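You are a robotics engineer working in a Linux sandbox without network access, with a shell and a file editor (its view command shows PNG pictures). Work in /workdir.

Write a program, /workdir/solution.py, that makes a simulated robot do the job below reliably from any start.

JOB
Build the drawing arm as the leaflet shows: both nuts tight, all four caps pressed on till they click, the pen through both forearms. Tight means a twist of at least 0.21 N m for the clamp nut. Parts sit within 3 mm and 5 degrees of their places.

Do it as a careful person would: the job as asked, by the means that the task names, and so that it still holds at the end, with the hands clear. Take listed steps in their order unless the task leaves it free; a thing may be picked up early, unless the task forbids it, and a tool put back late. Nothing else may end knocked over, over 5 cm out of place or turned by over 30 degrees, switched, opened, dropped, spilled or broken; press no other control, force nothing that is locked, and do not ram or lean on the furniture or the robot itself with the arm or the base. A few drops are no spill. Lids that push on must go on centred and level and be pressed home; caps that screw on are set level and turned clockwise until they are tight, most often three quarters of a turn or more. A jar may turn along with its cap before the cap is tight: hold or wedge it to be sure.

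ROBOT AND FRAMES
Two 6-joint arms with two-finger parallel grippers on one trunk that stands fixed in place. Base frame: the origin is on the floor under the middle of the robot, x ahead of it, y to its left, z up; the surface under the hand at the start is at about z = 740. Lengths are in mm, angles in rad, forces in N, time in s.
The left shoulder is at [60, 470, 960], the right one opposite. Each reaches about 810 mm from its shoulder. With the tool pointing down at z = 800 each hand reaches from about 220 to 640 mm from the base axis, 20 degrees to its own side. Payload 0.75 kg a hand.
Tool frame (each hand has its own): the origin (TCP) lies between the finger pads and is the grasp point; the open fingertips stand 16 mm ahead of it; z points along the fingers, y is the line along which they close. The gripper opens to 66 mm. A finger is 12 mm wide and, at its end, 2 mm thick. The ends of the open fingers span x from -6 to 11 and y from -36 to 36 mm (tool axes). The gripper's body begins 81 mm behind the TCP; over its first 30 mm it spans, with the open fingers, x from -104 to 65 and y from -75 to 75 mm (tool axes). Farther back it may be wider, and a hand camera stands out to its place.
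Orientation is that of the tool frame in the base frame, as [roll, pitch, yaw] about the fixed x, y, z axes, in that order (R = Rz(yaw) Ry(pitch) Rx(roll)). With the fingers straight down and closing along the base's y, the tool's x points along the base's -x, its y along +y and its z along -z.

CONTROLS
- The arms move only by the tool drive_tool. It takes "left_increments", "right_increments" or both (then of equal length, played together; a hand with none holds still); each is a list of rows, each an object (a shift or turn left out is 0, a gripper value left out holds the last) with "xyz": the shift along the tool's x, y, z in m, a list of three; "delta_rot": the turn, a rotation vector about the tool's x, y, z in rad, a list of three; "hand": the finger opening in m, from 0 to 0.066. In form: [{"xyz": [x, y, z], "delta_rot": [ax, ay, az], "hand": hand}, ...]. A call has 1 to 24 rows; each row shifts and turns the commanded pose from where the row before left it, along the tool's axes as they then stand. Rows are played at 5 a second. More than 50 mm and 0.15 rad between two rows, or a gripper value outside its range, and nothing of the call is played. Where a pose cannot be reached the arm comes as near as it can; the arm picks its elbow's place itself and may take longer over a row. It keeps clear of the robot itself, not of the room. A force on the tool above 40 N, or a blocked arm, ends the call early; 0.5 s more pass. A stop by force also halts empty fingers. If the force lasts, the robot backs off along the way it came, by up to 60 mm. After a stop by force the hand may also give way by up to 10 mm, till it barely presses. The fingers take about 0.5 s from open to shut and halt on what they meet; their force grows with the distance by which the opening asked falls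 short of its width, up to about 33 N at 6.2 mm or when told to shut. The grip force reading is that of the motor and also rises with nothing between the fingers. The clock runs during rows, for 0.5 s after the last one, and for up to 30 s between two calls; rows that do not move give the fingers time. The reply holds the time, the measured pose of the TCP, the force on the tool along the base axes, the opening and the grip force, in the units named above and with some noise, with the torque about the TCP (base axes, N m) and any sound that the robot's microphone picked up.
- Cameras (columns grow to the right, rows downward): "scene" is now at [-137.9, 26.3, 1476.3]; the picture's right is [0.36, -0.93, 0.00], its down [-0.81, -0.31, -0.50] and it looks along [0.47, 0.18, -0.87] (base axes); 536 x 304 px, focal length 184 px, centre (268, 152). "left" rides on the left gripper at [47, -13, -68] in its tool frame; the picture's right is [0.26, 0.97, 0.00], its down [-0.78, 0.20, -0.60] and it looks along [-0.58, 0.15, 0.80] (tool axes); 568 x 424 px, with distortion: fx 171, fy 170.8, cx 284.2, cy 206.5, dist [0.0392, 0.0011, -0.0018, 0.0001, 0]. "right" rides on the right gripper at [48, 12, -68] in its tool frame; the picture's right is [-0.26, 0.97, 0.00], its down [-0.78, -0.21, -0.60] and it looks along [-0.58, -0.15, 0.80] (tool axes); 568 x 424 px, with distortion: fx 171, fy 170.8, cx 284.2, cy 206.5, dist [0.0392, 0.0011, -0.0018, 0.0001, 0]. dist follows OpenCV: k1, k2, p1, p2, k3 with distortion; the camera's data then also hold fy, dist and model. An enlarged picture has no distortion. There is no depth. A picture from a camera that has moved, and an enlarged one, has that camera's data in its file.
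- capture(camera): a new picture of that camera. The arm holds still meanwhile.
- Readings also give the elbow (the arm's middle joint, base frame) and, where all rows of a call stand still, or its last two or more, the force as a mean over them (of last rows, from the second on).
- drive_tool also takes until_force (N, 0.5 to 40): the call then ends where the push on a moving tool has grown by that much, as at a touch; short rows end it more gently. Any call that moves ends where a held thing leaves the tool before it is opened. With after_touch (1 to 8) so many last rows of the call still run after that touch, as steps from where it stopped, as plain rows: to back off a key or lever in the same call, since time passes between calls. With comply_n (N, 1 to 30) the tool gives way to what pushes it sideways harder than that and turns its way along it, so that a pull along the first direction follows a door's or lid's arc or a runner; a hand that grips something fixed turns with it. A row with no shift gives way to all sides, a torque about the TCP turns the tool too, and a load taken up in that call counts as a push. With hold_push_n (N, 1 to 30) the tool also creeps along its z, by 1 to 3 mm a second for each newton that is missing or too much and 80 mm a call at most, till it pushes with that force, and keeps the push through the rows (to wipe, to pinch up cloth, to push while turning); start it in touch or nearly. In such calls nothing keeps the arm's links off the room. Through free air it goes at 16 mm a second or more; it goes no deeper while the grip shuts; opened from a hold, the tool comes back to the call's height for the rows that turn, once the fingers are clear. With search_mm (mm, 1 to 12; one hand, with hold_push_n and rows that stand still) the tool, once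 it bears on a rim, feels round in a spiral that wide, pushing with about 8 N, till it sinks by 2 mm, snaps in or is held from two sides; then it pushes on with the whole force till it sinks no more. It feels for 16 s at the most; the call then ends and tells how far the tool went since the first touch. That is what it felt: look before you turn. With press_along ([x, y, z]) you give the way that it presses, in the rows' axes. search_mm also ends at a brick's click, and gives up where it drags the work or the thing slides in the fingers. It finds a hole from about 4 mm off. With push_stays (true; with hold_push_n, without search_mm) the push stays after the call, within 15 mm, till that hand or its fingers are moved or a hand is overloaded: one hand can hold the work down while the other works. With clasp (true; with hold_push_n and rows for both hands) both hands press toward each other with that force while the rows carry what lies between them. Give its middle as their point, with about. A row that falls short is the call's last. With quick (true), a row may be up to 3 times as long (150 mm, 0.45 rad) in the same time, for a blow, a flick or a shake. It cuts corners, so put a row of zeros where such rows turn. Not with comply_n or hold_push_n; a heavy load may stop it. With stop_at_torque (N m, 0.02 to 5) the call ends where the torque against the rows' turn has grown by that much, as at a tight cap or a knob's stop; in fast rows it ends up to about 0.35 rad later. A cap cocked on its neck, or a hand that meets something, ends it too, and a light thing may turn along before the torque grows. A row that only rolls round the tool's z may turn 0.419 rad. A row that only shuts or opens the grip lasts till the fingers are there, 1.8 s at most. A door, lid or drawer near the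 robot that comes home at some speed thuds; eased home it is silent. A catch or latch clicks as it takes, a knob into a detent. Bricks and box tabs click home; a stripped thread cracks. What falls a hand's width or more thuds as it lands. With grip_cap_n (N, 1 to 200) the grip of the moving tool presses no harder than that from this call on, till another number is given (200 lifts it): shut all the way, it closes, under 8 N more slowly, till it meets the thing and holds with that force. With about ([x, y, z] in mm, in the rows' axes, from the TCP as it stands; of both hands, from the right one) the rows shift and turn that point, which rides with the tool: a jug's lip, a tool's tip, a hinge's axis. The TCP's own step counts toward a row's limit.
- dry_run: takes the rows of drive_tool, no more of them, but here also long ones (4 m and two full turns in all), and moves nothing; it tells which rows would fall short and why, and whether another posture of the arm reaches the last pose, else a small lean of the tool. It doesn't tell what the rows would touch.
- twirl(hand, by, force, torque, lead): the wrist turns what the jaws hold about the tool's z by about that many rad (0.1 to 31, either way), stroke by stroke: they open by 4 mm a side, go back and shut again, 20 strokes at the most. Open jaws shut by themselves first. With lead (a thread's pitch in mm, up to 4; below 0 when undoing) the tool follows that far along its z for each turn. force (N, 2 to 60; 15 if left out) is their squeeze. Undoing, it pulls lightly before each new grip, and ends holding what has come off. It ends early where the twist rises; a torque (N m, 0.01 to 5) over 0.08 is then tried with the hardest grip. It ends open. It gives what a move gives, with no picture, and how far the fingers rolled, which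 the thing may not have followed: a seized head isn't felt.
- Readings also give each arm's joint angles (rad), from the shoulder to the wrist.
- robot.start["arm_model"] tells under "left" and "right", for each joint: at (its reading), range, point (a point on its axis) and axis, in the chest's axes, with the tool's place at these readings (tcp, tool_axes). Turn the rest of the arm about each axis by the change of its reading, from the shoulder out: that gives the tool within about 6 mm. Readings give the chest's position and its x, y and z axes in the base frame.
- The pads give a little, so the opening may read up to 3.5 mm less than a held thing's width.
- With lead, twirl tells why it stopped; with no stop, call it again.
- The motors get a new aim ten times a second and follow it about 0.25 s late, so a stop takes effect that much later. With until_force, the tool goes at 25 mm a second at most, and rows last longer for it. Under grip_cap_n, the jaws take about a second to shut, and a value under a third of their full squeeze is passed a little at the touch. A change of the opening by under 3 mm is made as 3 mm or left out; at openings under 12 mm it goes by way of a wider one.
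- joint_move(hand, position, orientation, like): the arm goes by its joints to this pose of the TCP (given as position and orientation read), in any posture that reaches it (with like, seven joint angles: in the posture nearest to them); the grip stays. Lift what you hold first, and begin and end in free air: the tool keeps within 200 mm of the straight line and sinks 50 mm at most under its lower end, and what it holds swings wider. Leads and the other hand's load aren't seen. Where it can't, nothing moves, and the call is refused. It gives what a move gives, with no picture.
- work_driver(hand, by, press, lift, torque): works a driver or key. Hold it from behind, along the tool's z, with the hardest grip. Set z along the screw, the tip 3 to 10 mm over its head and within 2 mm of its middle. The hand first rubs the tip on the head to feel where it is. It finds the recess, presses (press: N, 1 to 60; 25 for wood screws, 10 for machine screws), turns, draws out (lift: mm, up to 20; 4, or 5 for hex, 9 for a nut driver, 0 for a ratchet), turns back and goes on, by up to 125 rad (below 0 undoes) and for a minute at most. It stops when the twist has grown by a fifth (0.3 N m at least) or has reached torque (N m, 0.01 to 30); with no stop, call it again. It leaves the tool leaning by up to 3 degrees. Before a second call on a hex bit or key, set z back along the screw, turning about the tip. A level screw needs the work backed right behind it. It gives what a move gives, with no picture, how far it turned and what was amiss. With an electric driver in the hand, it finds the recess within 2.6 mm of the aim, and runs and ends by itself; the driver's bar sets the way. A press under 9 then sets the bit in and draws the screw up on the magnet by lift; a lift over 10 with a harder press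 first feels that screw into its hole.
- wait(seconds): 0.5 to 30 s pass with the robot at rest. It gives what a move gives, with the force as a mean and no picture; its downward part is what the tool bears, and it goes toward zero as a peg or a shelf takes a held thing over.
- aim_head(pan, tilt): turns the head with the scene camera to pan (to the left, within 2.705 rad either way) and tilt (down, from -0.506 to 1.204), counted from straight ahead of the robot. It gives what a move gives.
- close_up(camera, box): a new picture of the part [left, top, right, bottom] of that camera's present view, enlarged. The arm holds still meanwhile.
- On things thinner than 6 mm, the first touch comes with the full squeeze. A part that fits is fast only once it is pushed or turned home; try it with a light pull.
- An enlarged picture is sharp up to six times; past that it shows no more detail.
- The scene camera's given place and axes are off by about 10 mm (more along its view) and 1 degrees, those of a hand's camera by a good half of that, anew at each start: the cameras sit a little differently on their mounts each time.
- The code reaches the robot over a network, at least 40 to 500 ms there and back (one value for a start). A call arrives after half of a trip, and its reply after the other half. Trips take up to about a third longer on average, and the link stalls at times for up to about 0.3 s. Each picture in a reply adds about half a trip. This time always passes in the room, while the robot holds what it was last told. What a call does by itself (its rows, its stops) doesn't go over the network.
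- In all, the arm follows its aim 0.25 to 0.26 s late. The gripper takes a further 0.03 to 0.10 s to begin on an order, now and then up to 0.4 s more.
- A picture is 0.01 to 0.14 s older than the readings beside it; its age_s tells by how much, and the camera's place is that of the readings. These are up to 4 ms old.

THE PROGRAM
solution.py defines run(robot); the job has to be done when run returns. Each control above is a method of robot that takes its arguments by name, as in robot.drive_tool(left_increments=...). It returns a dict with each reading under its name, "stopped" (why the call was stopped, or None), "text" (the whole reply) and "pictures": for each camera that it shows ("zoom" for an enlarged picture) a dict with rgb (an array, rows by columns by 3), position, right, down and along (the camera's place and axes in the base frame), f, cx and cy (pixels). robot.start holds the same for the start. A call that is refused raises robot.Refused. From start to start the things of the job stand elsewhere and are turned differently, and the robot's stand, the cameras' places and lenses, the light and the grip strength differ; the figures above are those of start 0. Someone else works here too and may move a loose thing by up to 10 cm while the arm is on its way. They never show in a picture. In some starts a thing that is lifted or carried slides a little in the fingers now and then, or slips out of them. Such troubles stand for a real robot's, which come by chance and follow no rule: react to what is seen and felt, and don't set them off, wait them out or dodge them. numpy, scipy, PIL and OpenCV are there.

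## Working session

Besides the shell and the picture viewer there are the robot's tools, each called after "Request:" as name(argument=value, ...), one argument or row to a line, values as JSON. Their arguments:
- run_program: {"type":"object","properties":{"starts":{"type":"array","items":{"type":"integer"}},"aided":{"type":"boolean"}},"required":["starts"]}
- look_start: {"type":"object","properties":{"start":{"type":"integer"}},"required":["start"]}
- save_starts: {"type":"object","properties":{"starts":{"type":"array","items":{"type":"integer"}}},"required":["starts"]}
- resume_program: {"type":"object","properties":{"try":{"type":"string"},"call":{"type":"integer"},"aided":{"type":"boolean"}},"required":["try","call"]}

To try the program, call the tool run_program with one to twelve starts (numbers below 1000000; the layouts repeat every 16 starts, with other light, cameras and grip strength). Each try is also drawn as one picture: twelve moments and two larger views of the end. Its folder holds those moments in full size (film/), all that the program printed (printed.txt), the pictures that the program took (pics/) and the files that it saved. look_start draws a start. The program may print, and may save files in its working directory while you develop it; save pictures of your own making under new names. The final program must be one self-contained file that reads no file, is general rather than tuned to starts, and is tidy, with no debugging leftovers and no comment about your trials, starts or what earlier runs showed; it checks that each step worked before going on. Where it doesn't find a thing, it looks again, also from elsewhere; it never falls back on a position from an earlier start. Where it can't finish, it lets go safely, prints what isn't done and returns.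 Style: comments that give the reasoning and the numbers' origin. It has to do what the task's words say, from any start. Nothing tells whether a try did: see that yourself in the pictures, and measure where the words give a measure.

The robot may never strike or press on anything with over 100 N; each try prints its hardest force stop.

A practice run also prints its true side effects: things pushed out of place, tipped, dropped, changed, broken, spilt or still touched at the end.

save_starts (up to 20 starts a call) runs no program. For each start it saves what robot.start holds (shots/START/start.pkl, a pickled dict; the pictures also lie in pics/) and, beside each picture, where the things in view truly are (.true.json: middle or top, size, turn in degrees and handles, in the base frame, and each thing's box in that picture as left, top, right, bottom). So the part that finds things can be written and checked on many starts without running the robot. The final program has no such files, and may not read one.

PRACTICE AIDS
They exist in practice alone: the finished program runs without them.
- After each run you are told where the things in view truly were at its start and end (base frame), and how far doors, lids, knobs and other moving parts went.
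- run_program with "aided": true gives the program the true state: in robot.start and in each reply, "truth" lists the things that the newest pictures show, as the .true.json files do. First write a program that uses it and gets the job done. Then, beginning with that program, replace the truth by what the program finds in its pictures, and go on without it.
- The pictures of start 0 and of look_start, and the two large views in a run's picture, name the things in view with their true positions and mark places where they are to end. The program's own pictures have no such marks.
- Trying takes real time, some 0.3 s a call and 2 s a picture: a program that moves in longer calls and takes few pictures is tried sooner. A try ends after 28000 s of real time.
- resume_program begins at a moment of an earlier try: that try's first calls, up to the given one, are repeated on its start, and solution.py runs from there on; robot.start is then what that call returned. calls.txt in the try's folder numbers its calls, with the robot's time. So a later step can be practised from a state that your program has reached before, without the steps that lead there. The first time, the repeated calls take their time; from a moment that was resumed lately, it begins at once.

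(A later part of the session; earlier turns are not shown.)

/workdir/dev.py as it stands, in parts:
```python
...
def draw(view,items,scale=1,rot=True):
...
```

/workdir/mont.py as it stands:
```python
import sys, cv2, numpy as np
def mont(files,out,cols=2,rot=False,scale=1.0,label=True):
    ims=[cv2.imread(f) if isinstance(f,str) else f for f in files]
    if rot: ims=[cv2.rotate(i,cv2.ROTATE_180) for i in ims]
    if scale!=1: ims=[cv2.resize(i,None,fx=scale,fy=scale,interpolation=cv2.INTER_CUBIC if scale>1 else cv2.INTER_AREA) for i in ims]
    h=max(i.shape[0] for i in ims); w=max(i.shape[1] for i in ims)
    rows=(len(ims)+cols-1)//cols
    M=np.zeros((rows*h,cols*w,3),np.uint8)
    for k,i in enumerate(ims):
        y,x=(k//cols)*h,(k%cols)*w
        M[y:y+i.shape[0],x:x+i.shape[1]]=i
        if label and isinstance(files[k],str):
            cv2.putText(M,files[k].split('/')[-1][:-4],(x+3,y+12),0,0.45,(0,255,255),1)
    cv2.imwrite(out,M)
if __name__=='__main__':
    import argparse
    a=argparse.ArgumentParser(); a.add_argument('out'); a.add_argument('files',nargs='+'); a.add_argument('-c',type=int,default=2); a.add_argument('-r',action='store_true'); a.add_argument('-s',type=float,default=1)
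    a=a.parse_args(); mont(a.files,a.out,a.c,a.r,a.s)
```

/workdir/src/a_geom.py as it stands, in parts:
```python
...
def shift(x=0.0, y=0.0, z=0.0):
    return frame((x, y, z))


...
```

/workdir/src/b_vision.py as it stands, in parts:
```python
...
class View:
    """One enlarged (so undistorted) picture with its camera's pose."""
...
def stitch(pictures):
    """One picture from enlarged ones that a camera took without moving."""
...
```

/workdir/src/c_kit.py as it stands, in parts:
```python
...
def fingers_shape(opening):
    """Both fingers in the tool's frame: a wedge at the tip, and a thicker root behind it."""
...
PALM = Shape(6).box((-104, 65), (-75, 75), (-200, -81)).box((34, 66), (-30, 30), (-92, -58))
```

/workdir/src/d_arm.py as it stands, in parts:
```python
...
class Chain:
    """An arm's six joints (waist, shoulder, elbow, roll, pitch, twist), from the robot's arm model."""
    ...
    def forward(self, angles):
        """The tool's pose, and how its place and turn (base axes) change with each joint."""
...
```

Request:
run_program(
  starts=[15,12,1,6,14],
  aided=true,
)

```text
start 15: the program ran to its end; ended at 210 s after 93 calls; force stops 0; side effects: none; picture: runs/013_start15/film.png
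truly, at the start (base frame, mm): drawing slate middle [465.0, 200.0, 761.0], turned -90.0 degrees; servo motor middle [533.0, 106.0, 780.0], turned -122.0 degrees; upper arm middle [585.0, 297.0, 768.0], turned -90.0 degrees; spacer ring middle [461.0, -275.0, 755.0], turned 51.0 degrees; footed forearm middle [665.0, 281.0, 775.0], turned -90.0 degrees; servo motor middle [394.0, -153.0, 780.0], turned 39.0 degrees; upper arm middle [530.0, 297.0, 768.0], turned -90.0 degrees; spacer ring middle [520.0, -350.0, 755.0], turned -90.0 degrees; plain forearm middle [595.0, -304.0, 763.0], turned -90.0 degrees; clamp bar middle [675.0, -290.0, 762.0], turned -90.0 degrees; felt pen middle [674.0, -420.0, 802.0], turned -90.0 degrees; shaft cap middle [534.0, 190.0, 756.0], turned -17.0 degrees; elbow cap middle [370.0, -347.0, 746.0], turned 83.0 degrees; clamp nut middle [702.0, 184.0, 757.0], turned -154.0 degrees; shaft cap middle [445.0, 89.0, 756.0], turned 8.0 degrees; elbow cap middle [455.0, -400.0, 756.0], turned -90.0 degrees
truly, at the end (base frame, mm): drawing slate middle [465.0, 200.0, 761.0], turned -90.0 degrees; servo motor middle [534.0, 106.0, 780.0], turned -122.0 degrees; upper arm middle [585.0, 298.0, 768.0], turned -90.0 degrees; spacer ring middle [461.0, -275.0, 755.0], turned 52.0 degrees; footed forearm middle [665.0, 282.0, 775.0], turned -90.0 degrees; servo motor middle [394.0, -153.0, 780.0], turned 39.0 degrees; upper arm middle [530.0, 298.0, 768.0], turned -90.0 degrees; spacer ring middle [520.0, -350.0, 755.0], turned -90.0 degrees; plain forearm middle [595.0, -303.0, 763.0], turned -90.0 degrees; clamp bar middle [675.0, -290.0, 762.0], turned -90.0 degrees; felt pen middle [674.0, -420.0, 802.0], turned -90.0 degrees; shaft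 cap middle [534.0, 190.0, 756.0], turned -17.0 degrees; elbow cap middle [370.0, -347.0, 746.0], turned 83.0 degrees; clamp nut middle [702.0, 184.0, 757.0], turned -154.0 degrees; shaft cap middle [444.0, 92.0, 756.0], turned 3.0 degrees; elbow cap middle [455.0, -400.0, 756.0], turned -90.0 degrees
[120.77 100.34] [430.69 205.22]
[3 2]
[577.84 -42.97 750.     0.     0.     0.55] 4.555875250539833
calibrated at call 60
3 [-2.78 -1.44  2.3  -0.12  0.49 -0.03] [-8.5, -6.6, 7.4] [-0.24, 0.24, 0.01] [ -2.92   7.61 -18.46  -2.51  -4.01  -1.55]
0 [-1.68 -0.77  2.33  0.01  0.3  -0.03] [-8.2, -6.9, 10.7] [-0.18, 0.27, -0.03] [  0.26  10.15 -13.66  -6.4   -7.35   4.7 ]
-3 [-1.07 -0.31  2.16  0.12  0.03  0.05] [-12.1, -9.5, 13.7] [-0.13, 0.29, -0.04] [ -0.    15.34 -15.21  -5.12  -5.99   5.3 ]
-6 [-0.37  0.47  2.19  0.25 -0.15  0.04] [-11.2, -9.7, 15.0] [-0.2, 0.37, -0.01] [ -0.41  19.05 -12.79  -4.7   -8.18   4.68]
-10 [ 0.55  1.03  2.13  0.43 -0.31  0.05] [-14.2, -11.0, 18.7] [-0.26, 0.4, -0.06] [ -2.96  24.43 -10.47  -5.99 -11.73   6.06]
-15 [ 1.96  1.98  2.28  0.69 -0.68 -0.09] [-14.8, -11.0, 20.5] [-0.28, 0.45, -0.02] [ -0.16  31.95  -9.13  -4.32 -12.88   2.78]
-20 [ 3.57  3.11  2.14  0.94 -1.13 -0.02] [-15.1, -11.9, 23.0] [-0.26, 0.41, -0.06] [ -0.34  38.78  -7.8   -2.75 -12.05   3.24]
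-25 [ 4.89  4.42  2.52  1.29 -1.64 -0.05] [-12.1, -9.6, 25.7] [-0.23, 0.51, -0.02] [ -1.03  48.39 -10.8   -0.91  -7.85   0.86]
-30 [ 5.72  5.07  2.37  1.5  -1.86  0.06] [-14.6, -9.4, 27.7] [-0.27, 0.5, 0.01] [ -3.61  56.96 -12.04   1.11  -9.83  -1.57]
-20 [ 5.64  5.06  2.39  1.57 -1.87  0.02] [-1.0, 0.5, 22.3] [-0.22, 0.32, 0.0] [ -3.47  38.5  -10.91  -0.56  14.49  -0.51]
-10 [ 5.53  5.07  2.58  1.54 -1.82 -0.03] [-1.9, -1.9, 12.2] [0.25, -0.22, 0.08] [-3.64 19.7  -7.97  2.68 29.2  -6.06]
0 [ 3.37  3.21  2.24  0.89 -1.17  0.13] [5.7, 5.7, 7.0] [0.23, -0.29, 0.07] [-3.62  2.78 -6.79  3.43 29.02 -3.28]
10 [-3.87 -2.52  2.18 -0.24  0.75 -0.  ] [10.5, 10.3, -3.4] [-0.19, 0.16, 0.0] [ -2.15 -41.64 -24.72  -3.97  12.46  -0.35]
strain 1.0206400801941773
open 26.3 [ 0.93 -1.98 -0.6   0.   -0.   -0.  ]
[ 6.43 -9.95 -0.88 -0.27  0.37 -0.62] [11.6, 8.2, -4.4]

start 12: the program ran to its end; ended at 171 s after 78 calls; force stops 1, the hardest at 47 N; side effects: none; picture: runs/013_start12/film.png
truly, at the start (base frame, mm): drawing slate middle [315.0, 150.0, 761.0], turned -90.0 degrees; servo motor middle [408.0, 54.0, 780.0], turned -128.0 degrees; upper arm middle [435.0, 247.0, 768.0], turned -90.0 degrees; spacer ring middle [265.0, -250.0, 755.0], turned 60.0 degrees; footed forearm middle [515.0, 231.0, 775.0], turned -90.0 degrees; servo motor middle [282.0, -295.0, 780.0], turned 66.0 degrees; upper arm middle [380.0, 247.0, 768.0], turned -90.0 degrees; spacer ring middle [370.0, -400.0, 755.0], turned -90.0 degrees; plain forearm middle [445.0, -354.0, 763.0], turned -90.0 degrees; clamp bar middle [525.0, -340.0, 762.0], turned -90.0 degrees; felt pen middle [524.0, -470.0, 802.0], turned -90.0 degrees; shaft cap middle [312.0, 37.0, 756.0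], turned 130.0 degrees; elbow cap middle [305.0, -400.0, 756.0], turned -90.0 degrees; clamp nut middle [497.0, 64.0, 757.0], turned -64.0 degrees; elbow cap middle [374.0, -558.0, 746.0], turned 37.0 degrees; clamp nut middle [445.0, -470.0, 757.0], turned -90.0 degrees
truly, at the end (base frame, mm): drawing slate middle [315.0, 150.0, 761.0], turned -90.0 degrees; servo motor middle [408.0, 54.0, 780.0], turned -128.0 degrees; upper arm middle [435.0, 248.0, 768.0], turned -90.0 degrees; spacer ring middle [265.0, -250.0, 755.0], turned 60.0 degrees; footed forearm middle [515.0, 232.0, 775.0], turned -90.0 degrees; servo motor middle [282.0, -295.0, 780.0], turned 66.0 degrees; upper arm middle [380.0, 248.0, 768.0], turned -90.0 degrees; spacer ring middle [370.0, -400.0, 755.0], turned -90.0 degrees; plain forearm middle [445.0, -353.0, 763.0], turned -90.0 degrees; clamp bar middle [525.0, -340.0, 762.0], turned -90.0 degrees; felt pen middle [524.0, -470.0, 802.0], turned -90.0 degrees; shaft cap middle [312.0, 37.0, 756.0], turned 130.0 degrees; elbow cap middle [305.0, -400.0, 756.0], turned -90.0 degrees; clamp nut middle [497.0, 64.0, 757.0], turned -64.0 degrees; elbow cap middle [374.0, -558.0, 746.0], turned 37.0 degrees; clamp nut middle [445.0, -470.0, 757.0], turned -90.0 degrees
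[125.4  125.96] [467.14 258.46]
[4 3]
[ 425.27 -102.61  750.      0.      0.     -0.29] 3.533656278558697
calibrated at call 65
3 [-2.76 -0.77 -0.08 -0.36  0.64  0.07] [-1.1, -0.1, 10.7] [-0.12, 0.13, 0.03] [-4.59 -5.11  4.26 -5.72 -8.68  4.93]
0 [-1.56 -0.24  0.14 -0.38  0.22 -0.2 ] [-1.9, -1.6, 4.9] [-0.1, 0.18, 0.01] [ -5.74 -16.04   1.03   0.61 -11.21  -4.81]
-3 [-0.98  0.16  0.15  0.07  0.02 -0.2 ] [-0.8, 0.9, 18.4] [-0.33, 0.28, 0.0] [-4.11  9.22  1.64  0.61 -7.39 -6.76]
-6 [-0.88  0.36  0.15  0.07 -0.1   0.04] [-11.9, -10.8, 19.4] [-0.04, 0.15, -0.08] [ -4.82  15.63  -8.63  -1.56 -11.87  -4.55]
-10 [-0.58  0.45  0.04  0.26  0.14  0.09] [-13.4, -12.3, 23.3] [-0.23, 0.2, 0.03] [ -2.25  22.36  -5.96  -3.97 -22.21   2.6 ]
-15 [-0.48  0.86 -0.25  0.07 -0.1   0.09] [-15.4, -14.7, 30.3] [-0.48, 0.61, -0.01] [  1.17  31.66  -4.86  -1.37 -31.68   2.13]
the right arm was stopped: stopped in row 2 (right hand): the force on the tool passed its limit at 47 N (the readings are from after the stop); the commanded pose is now the measured one

start 1: the program ran to its end; ended at 10 s after 12 calls; force stops 0; side effects: none; picture: runs/013_start1/film.png
truly, at the start (base frame, mm): drawing slate middle [365.0, 250.0, 761.0], turned -90.0 degrees; servo motor middle [481.0, 260.0, 780.0], turned 44.0 degrees; upper arm middle [485.0, 348.0, 768.0], turned -90.0 degrees; spacer ring middle [463.0, -135.0, 755.0], turned -165.0 degrees; footed forearm middle [565.0, 332.0, 775.0], turned -90.0 degrees; servo motor middle [351.0, -185.0, 780.0], turned -80.0 degrees; upper arm middle [430.0, 348.0, 768.0], turned -90.0 degrees; spacer ring middle [420.0, -300.0, 755.0], turned -90.0 degrees; plain forearm middle [495.0, -253.0, 763.0], turned -90.0 degrees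; clamp bar middle [575.0, -240.0, 762.0], turned -90.0 degrees; felt pen middle [574.0, -370.0, 802.0], turned -90.0 degrees; shaft cap middle [359.0, 142.0, 756.0], turned -111.0 degrees; elbow cap middle [258.0, -306.0, 746.0], turned -11.0 degrees; clamp nut middle [621.0, 270.0, 757.0], turned -85.0 degrees; shaft cap middle [304.0, 77.0, 756.0], turned 149.0 degrees; elbow cap middle [355.0, -350.0, 756.0], turned -90.0 degrees
truly, at the end (base frame, mm): drawing slate middle [365.0, 250.0, 761.0], turned -90.0 degrees; servo motor middle [481.0, 260.0, 780.0], turned 44.0 degrees; upper arm middle [485.0, 348.0, 768.0], turned -90.0 degrees; spacer ring middle [463.0, -135.0, 755.0], turned -165.0 degrees; footed forearm middle [565.0, 332.0, 775.0], turned -90.0 degrees; servo motor middle [351.0, -185.0, 780.0], turned -80.0 degrees; upper arm middle [430.0, 348.0, 768.0], turned -90.0 degrees; spacer ring middle [420.0, -300.0, 755.0], turned -90.0 degrees; plain forearm middle [495.0, -253.0, 763.0], turned -90.0 degrees; clamp bar middle [575.0, -240.0, 762.0], turned -90.0 degrees; felt pen middle [574.0, -370.0, 802.0], turned -90.0 degrees; shaft cap middle [359.0, 142.0, 756.0], turned -111.0 degrees; elbow cap middle [258.0, -306.0, 746.0], turned -11.0 degrees; clamp nut middle [621.0, 270.0, 757.0], turned -85.0 degrees; shaft cap middle [304.0, 77.0, 756.0], turned 149.0 degrees; elbow cap middle [355.0, -350.0, 756.0], turned -90.0 degrees
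[115.05 118.43] [422.82 228.39]
[3 2]

start 6: the program ran to its end; ended at 10 s after 12 calls; force stops 0; side effects: none; picture: runs/013_start6/film.png
truly, at the start (base frame, mm): drawing slate middle [365.0, 300.0, 761.0], turned -90.0 degrees; servo motor middle [239.0, 164.0, 750.0], turned -22.0 degrees; upper arm middle [485.0, 398.0, 768.0], turned -90.0 degrees; spacer ring middle [296.0, -42.0, 755.0], turned -39.0 degrees; footed forearm middle [565.0, 382.0, 775.0], turned -90.0 degrees; servo motor middle [414.0, 190.0, 780.0], turned 110.0 degrees; upper arm middle [430.0, 398.0, 768.0], turned -90.0 degrees; spacer ring middle [420.0, -250.0, 755.0], turned -90.0 degrees; plain forearm middle [495.0, -203.0, 763.0], turned -90.0 degrees; clamp bar middle [575.0, -190.0, 762.0], turned -90.0 degrees; felt pen middle [574.0, -320.0, 802.0], turned -90.0 degrees; shaft cap middle [332.0, 216.0, 756.0], turned 61.0 degrees; elbow cap middle [372.0, -406.0, 746.0], turned -102.0 degrees; shaft cap middle [273.0, 18.0, 746.0], turned -70.0 degrees; clamp nut middle [495.0, -320.0, 757.0], turned -90.0 degrees; plotter base middle [472.0, 50.0, 784.0], turned -90.0 degrees
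truly, at the end (base frame, mm): drawing slate middle [365.0, 300.0, 761.0], turned -90.0 degrees; servo motor middle [239.0, 164.0, 750.0], turned -22.0 degrees; upper arm middle [485.0, 398.0, 768.0], turned -90.0 degrees; spacer ring middle [296.0, -42.0, 755.0], turned -39.0 degrees; footed forearm middle [565.0, 382.0, 775.0], turned -90.0 degrees; servo motor middle [414.0, 190.0, 780.0], turned 110.0 degrees; upper arm middle [430.0, 398.0, 768.0], turned -90.0 degrees; spacer ring middle [420.0, -250.0, 755.0], turned -90.0 degrees; plain forearm middle [495.0, -203.0, 763.0], turned -90.0 degrees; clamp bar middle [575.0, -190.0, 762.0], turned -90.0 degrees; felt pen middle [574.0, -320.0, 802.0], turned -90.0 degrees; shaft cap middle [332.0, 216.0, 756.0], turned 61.0 degrees; elbow cap middle [372.0, -406.0, 746.0], turned -102.0 degrees; shaft cap middle [273.0, 18.0, 746.0], turned -70.0 degrees; elbow cap middle [522.0, -428.0, 746.0], turned 85.0 degrees; clamp nut middle [495.0, -320.0, 757.0], turned -90.0 degrees
[ 94.27 118.84] [398.86 230.31]
[3 2]

start 14: the program ran to its end; ended at 6 s after 12 calls; force stops 0; side effects: none; picture: runs/013_start14/film.png
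truly, at the start (base frame, mm): drawing slate middle [365.0, 200.0, 761.0], turned -90.0 degrees; servo motor middle [308.0, -32.0, 780.0], turned 0.0 degrees; upper arm middle [485.0, 297.0, 768.0], turned -90.0 degrees; spacer ring middle [306.0, -253.0, 755.0], turned 65.0 degrees; footed forearm middle [565.0, 281.0, 775.0], turned -90.0 degrees; servo motor middle [260.0, -99.0, 774.0], turned 82.0 degrees; upper arm middle [430.0, 297.0, 768.0], turned -90.0 degrees; spacer ring middle [420.0, -350.0, 755.0], turned -90.0 degrees; plain forearm middle [495.0, -304.0, 763.0], turned -90.0 degrees; clamp bar middle [575.0, -290.0, 762.0], turned -90.0 degrees; felt pen middle [574.0, -420.0, 802.0], turned -90.0 degrees; shaft cap middle [348.0, 94.0, 756.0], turned 85.0 degrees; elbow cap middle [355.0, -350.0, 756.0], turned -90.0 degrees; clamp nut middle [579.0, 176.0, 757.0], turned 132.0 degrees; elbow cap middle [355.0, -400.0, 756.0], turned -90.0 degrees; clamp nut middle [480.0, -516.0, 747.0], turned -70.0 degrees
truly, at the end (base frame, mm): drawing slate middle [365.0, 200.0, 761.0], turned -90.0 degrees; servo motor middle [308.0, -32.0, 780.0], turned 0.0 degrees; upper arm middle [485.0, 297.0, 768.0], turned -90.0 degrees; spacer ring middle [306.0, -253.0, 755.0], turned 65.0 degrees; footed forearm middle [565.0, 281.0, 775.0], turned -90.0 degrees; servo motor middle [260.0, -99.0, 774.0], turned 82.0 degrees; upper arm middle [430.0, 297.0, 768.0], turned -90.0 degrees; spacer ring middle [420.0, -350.0, 755.0], turned -90.0 degrees; plain forearm middle [495.0, -304.0, 763.0], turned -90.0 degrees; clamp bar middle [575.0, -290.0, 762.0], turned -90.0 degrees; felt pen middle [574.0, -420.0, 802.0], turned -90.0 degrees; shaft cap middle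 [348.0, 94.0, 756.0], turned 85.0 degrees; elbow cap middle [355.0, -350.0, 756.0], turned -90.0 degrees; clamp nut middle [579.0, 176.0, 757.0], turned 132.0 degrees; elbow cap middle [355.0, -400.0, 756.0], turned -90.0 degrees; clamp nut middle [480.0, -516.0, 747.0], turned -70.0 degrees
[149.76 127.21] [404.34 219.52]
[3 2]
```

View /workdir/runs/013_start15/film.png

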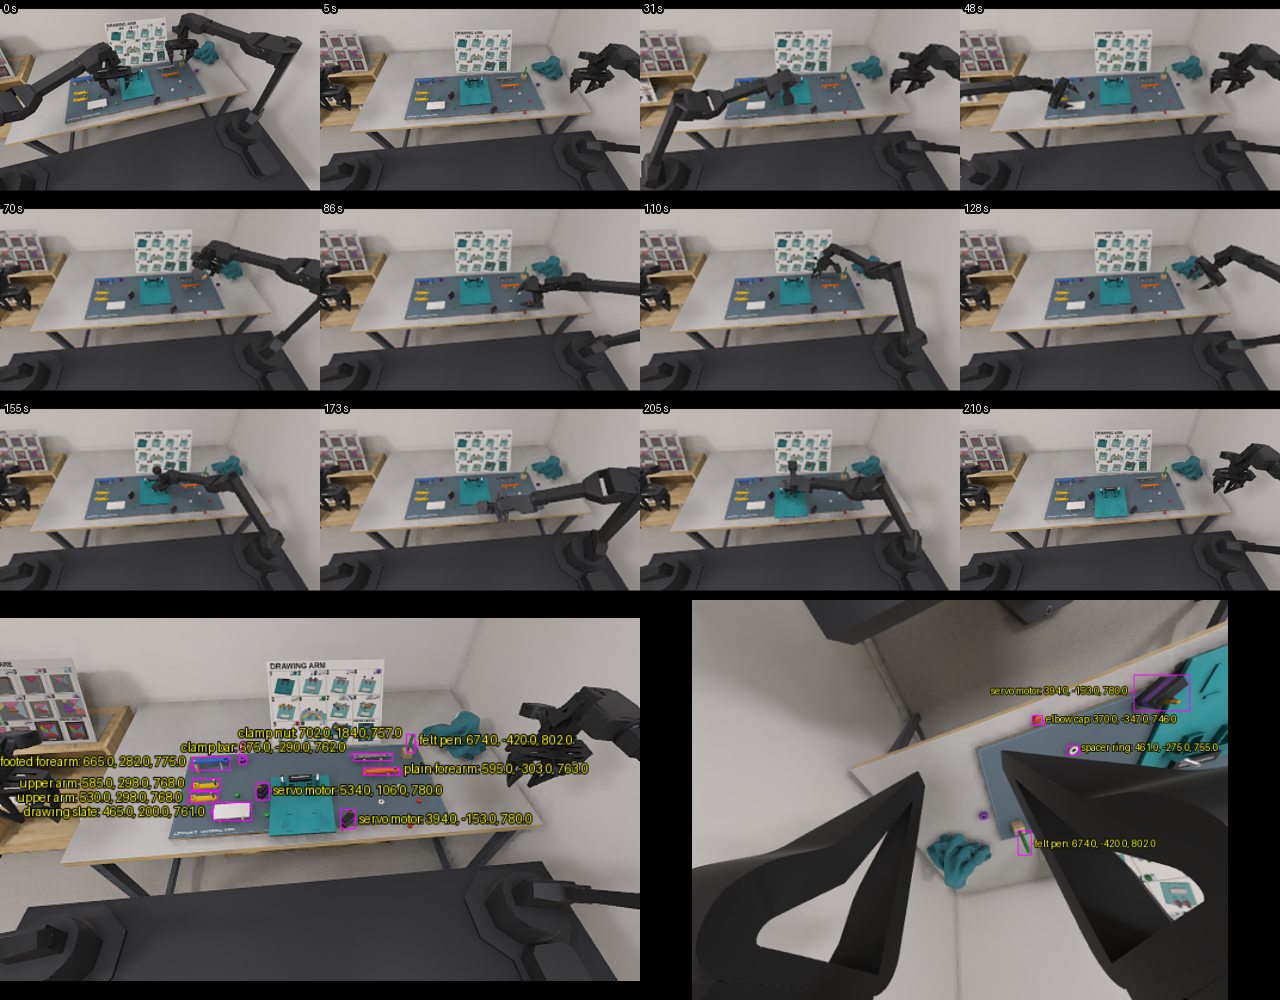

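```bash
cd /workdir
cat > an12.py <<'EOF'
from dev import *
np.set_printoptions(suppress=True,linewidth=200,precision=2)
R=[]
for s in (15,12):
    D=pickle.load(open(f'runs/013_start{s}/log.pkl','rb')); ch=Chain(D['start']['arm_model']['right'],shift(0,0,960))
    for d,qc,q,F,M in D['press']:
        tau=ch.forward(q)[1].T@np.r_[F,np.array(M)*1e3]
        R.append(np.r_[qc-q,tau]); print(d,(qc-q)*1e3,tau/1e3)
    v=View(D['tiles'][-1][0]); cv2.imwrite(f'v/side{s}.png',draw(v,[(PALM,D['side']),(fingers_shape(30),D['side'])],2,False))
R=np.array(R)
for j in range(6):
    A=np.c_[R[:,j],np.ones(len(R))]; c=np.linalg.lstsq(A,R[:,6+j],rcond=None)[0]
    print(j,c/1e3,'res',np.std(A@c-R[:,6+j])/1e3)
mont(['v/side15.png','v/side12.png'],'v/a.png',1)
EOF
python3 an12.py
```

```text
3 [ -2.92   7.61 -18.46  -2.51  -4.01  -1.55] [-0.02 -2.24  1.13 -0.05  1.96 -0.05]
0 [  0.26  10.15 -13.66  -6.4   -7.35   4.7 ] [-0.32 -4.32 -0.03 -0.09  1.74  0.01]
-3 [ -0.    15.34 -15.21  -5.12  -5.99   5.3 ] [-0.14 -5.34  0.35  0.02  2.42  0.04]
-6 [ -0.41  19.05 -12.79  -4.7   -8.18   4.68] [-0.55 -6.16 -0.17 -0.13  2.33 -0.  ]
-10 [ -2.96  24.43 -10.47  -5.99 -11.73   6.06] [-0.1  -7.83 -0.44 -0.04  2.74  0.03]
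-15 [ -0.16  31.95  -9.13  -4.32 -12.88   2.78] [ 0.16 -8.85 -0.9  -0.01  2.72 -0.01]
-20 [ -0.34  38.78  -7.8   -2.75 -12.05   3.24] [ -0.21 -10.34  -1.6   -0.12   2.64   0.03]
-25 [ -1.03  48.39 -10.8   -0.91  -7.85   0.86] [ -0.17 -12.73  -3.66  -0.14   1.74   0.02]
-30 [ -3.61  56.96 -12.04   1.11  -9.83  -1.57] [  0.92 -13.65  -3.81   0.05   1.91  -0.02]
-20 [ -3.47  38.5  -10.91  -0.56  14.49  -0.51] [  0.63 -13.54  -7.18  -0.17  -1.04  -0.02]
-10 [-3.64 19.7  -7.97  2.68 29.2  -6.06] [-0.14 -7.5  -3.74 -0.19 -0.65 -0.03]
0 [-3.62  2.78 -6.79  3.43 29.02 -3.28] [ 0.72 -6.23 -5.19 -0.07 -2.35 -0.03]
10 [ -2.15 -41.64 -24.72  -3.97  12.46  -0.35] [ 1.09 -0.37 -3.09  0.13 -2.38 -0.03]
3 [-4.59 -5.11  4.26 -5.72 -8.68  4.93] [ 0.36 -4.77 -2.06  0.14  0.39 -0.03]
0 [ -5.74 -16.04   1.03   0.61 -11.21  -4.81] [ 0.09 -1.69 -0.05  0.07  0.71 -0.01]
-3 [-4.11  9.22  1.64  0.61 -7.39 -6.76] [ 0.58 -8.39 -4.03  0.23  0.45  0.01]
-6 [ -4.82  15.63  -8.63  -1.56 -11.87  -4.55] [ 0.16 -6.23  1.47  0.19  3.36  0.08]
-10 [ -2.25  22.36  -5.96  -3.97 -22.21   2.6 ] [ 0.25 -7.55  1.49  0.04  3.96 -0.02]
-15 [  1.17  31.66  -4.86  -1.37 -31.68   2.13] [ 0.05 -9.88  1.42  0.11  5.05  0.02]
0 [-100.43   -0.06] res 0.3810288648827487
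1 [-149.55   -4.65] res 1.5306682261192208
2 [-13.56  -1.71] res 2.448829510933813
3 [-2.8  -0.01] res 0.12107410281950735
4 [-113.68    0.93] res 0.9292131580569631
5 [ 1.33 -0.  ] res 0.031012580264321493
```

View /workdir/v/a.png

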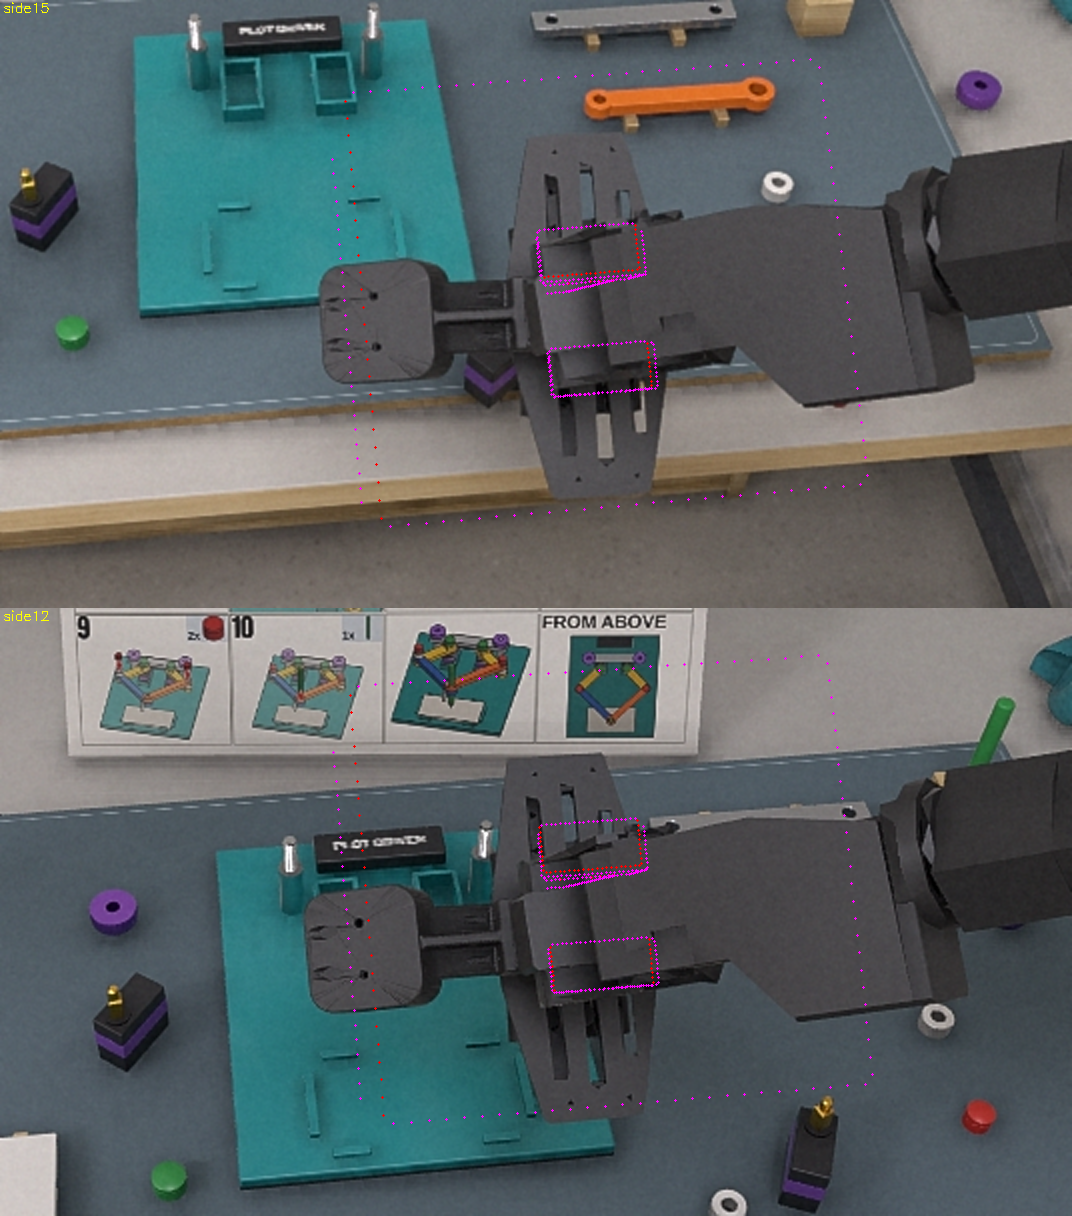

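```bash
cd /workdir && cat > an10.py <<'EOF'
from dev import *
ims=[]
for s in (6,14):
    D=pickle.load(open(f'runs/013_start{s}/log.pkl','rb'))
    p=stitch([t[0] for t in D['tiles'][2:]])
    print(p['rgb'].shape,p['f'])
    ims.append(p['rgb'][...,::-1])
mont(ims,'v/a.png',1)
D=pickle.load(open('runs/005_start12/log.pkl','rb'))
L=D['log'] if isinstance(D,dict) else D
print([(k,e.get('tag')) for k,e in enumerate(L)])
EOF
python3 an10.py
```

```text
(557, 1508, 3) 1098.9
(457, 1265, 3) 912.3
[(0, 'base top'), (1, 'base far'), (2, 'base near'), (3, 'base far front'), (4, 'base far side'), (5, 'stud'), (6, 'base near side'), (7, 'bar'), (8, 'orange'), (9, 'orange bar'), (10, 'pen'), (11, 'nut'), (12, 'nut'), (13, 'ring'), (14, 'cap'), (15, 'servo'), (16, 'servo'), (17, 'servo'), (18, 'slate'), (19, 'slate'), (20, 'upper'), (21, 'upper'), (22, 'blue'), (23, 'blue'), (24, 'servo'), (25, 'gcap')]
```

View /workdir/v/a.png

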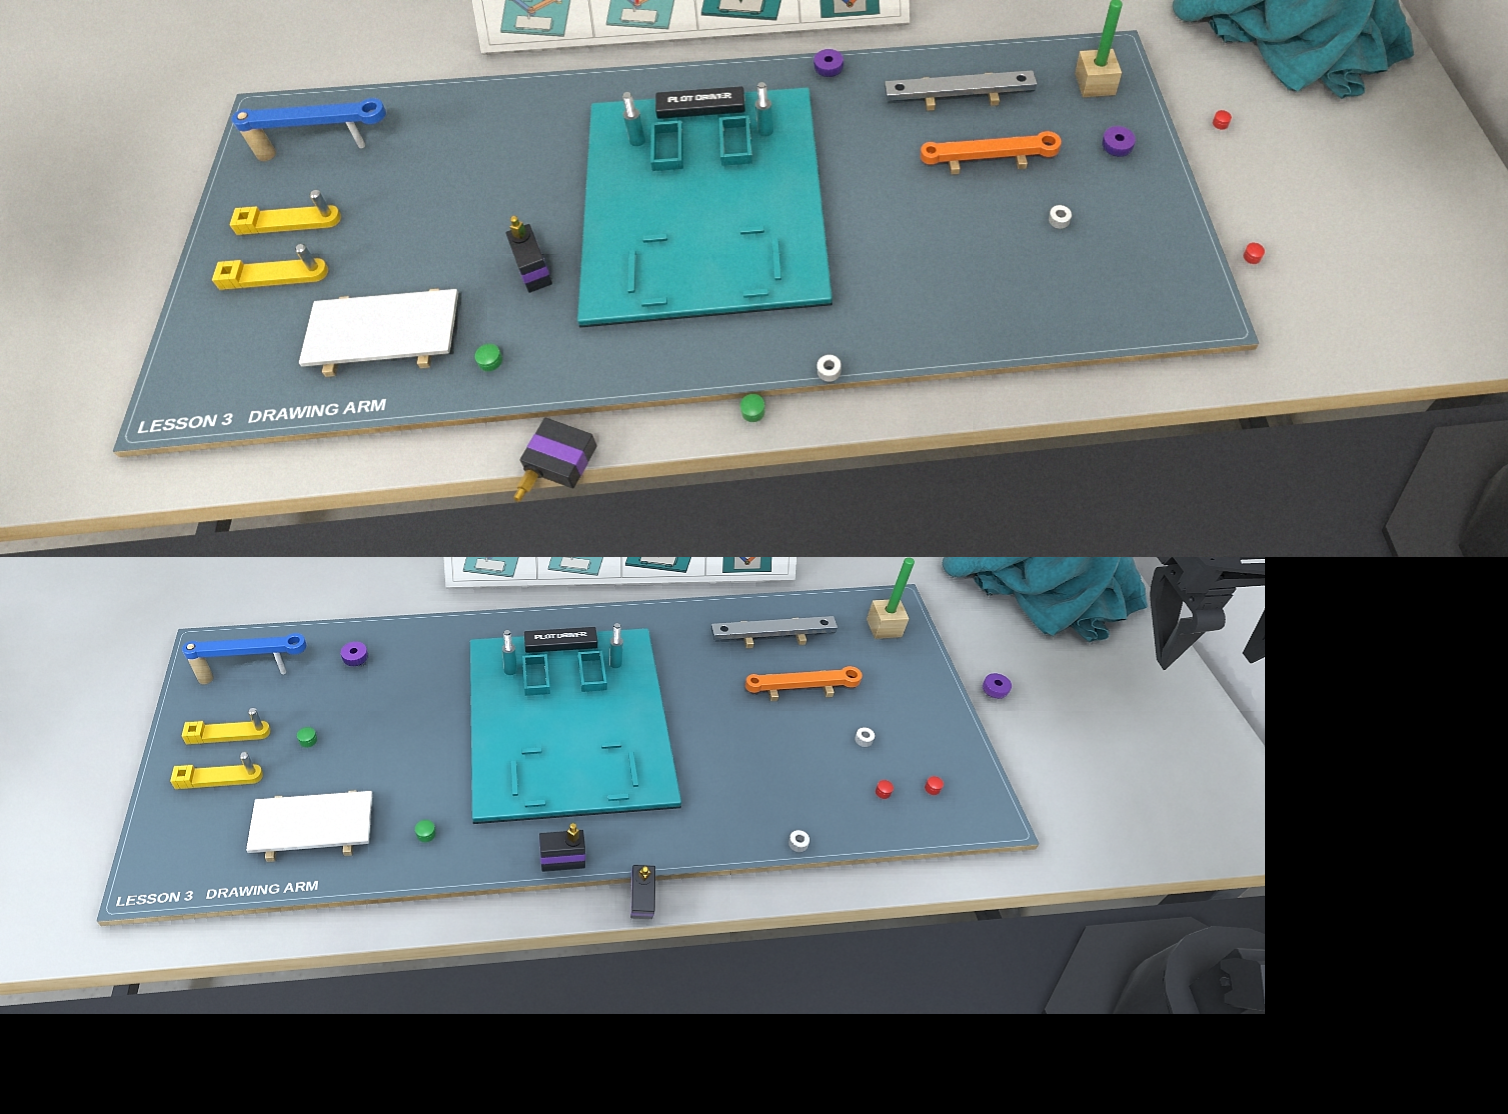

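```bash
cd /workdir && python3 - <<'EOF'
from dev import *
D=pickle.load(open('runs/005_start12/log.pkl','rb'))
L=D['log'] if isinstance(D,dict) else D
mont([L[k]['pic']['rgb'][...,::-1].copy() for k in (10,11,13,14,25,16,20,22,5)],'v/b.png',3,True,0.8)
EOF
```

```text
(no output)
```

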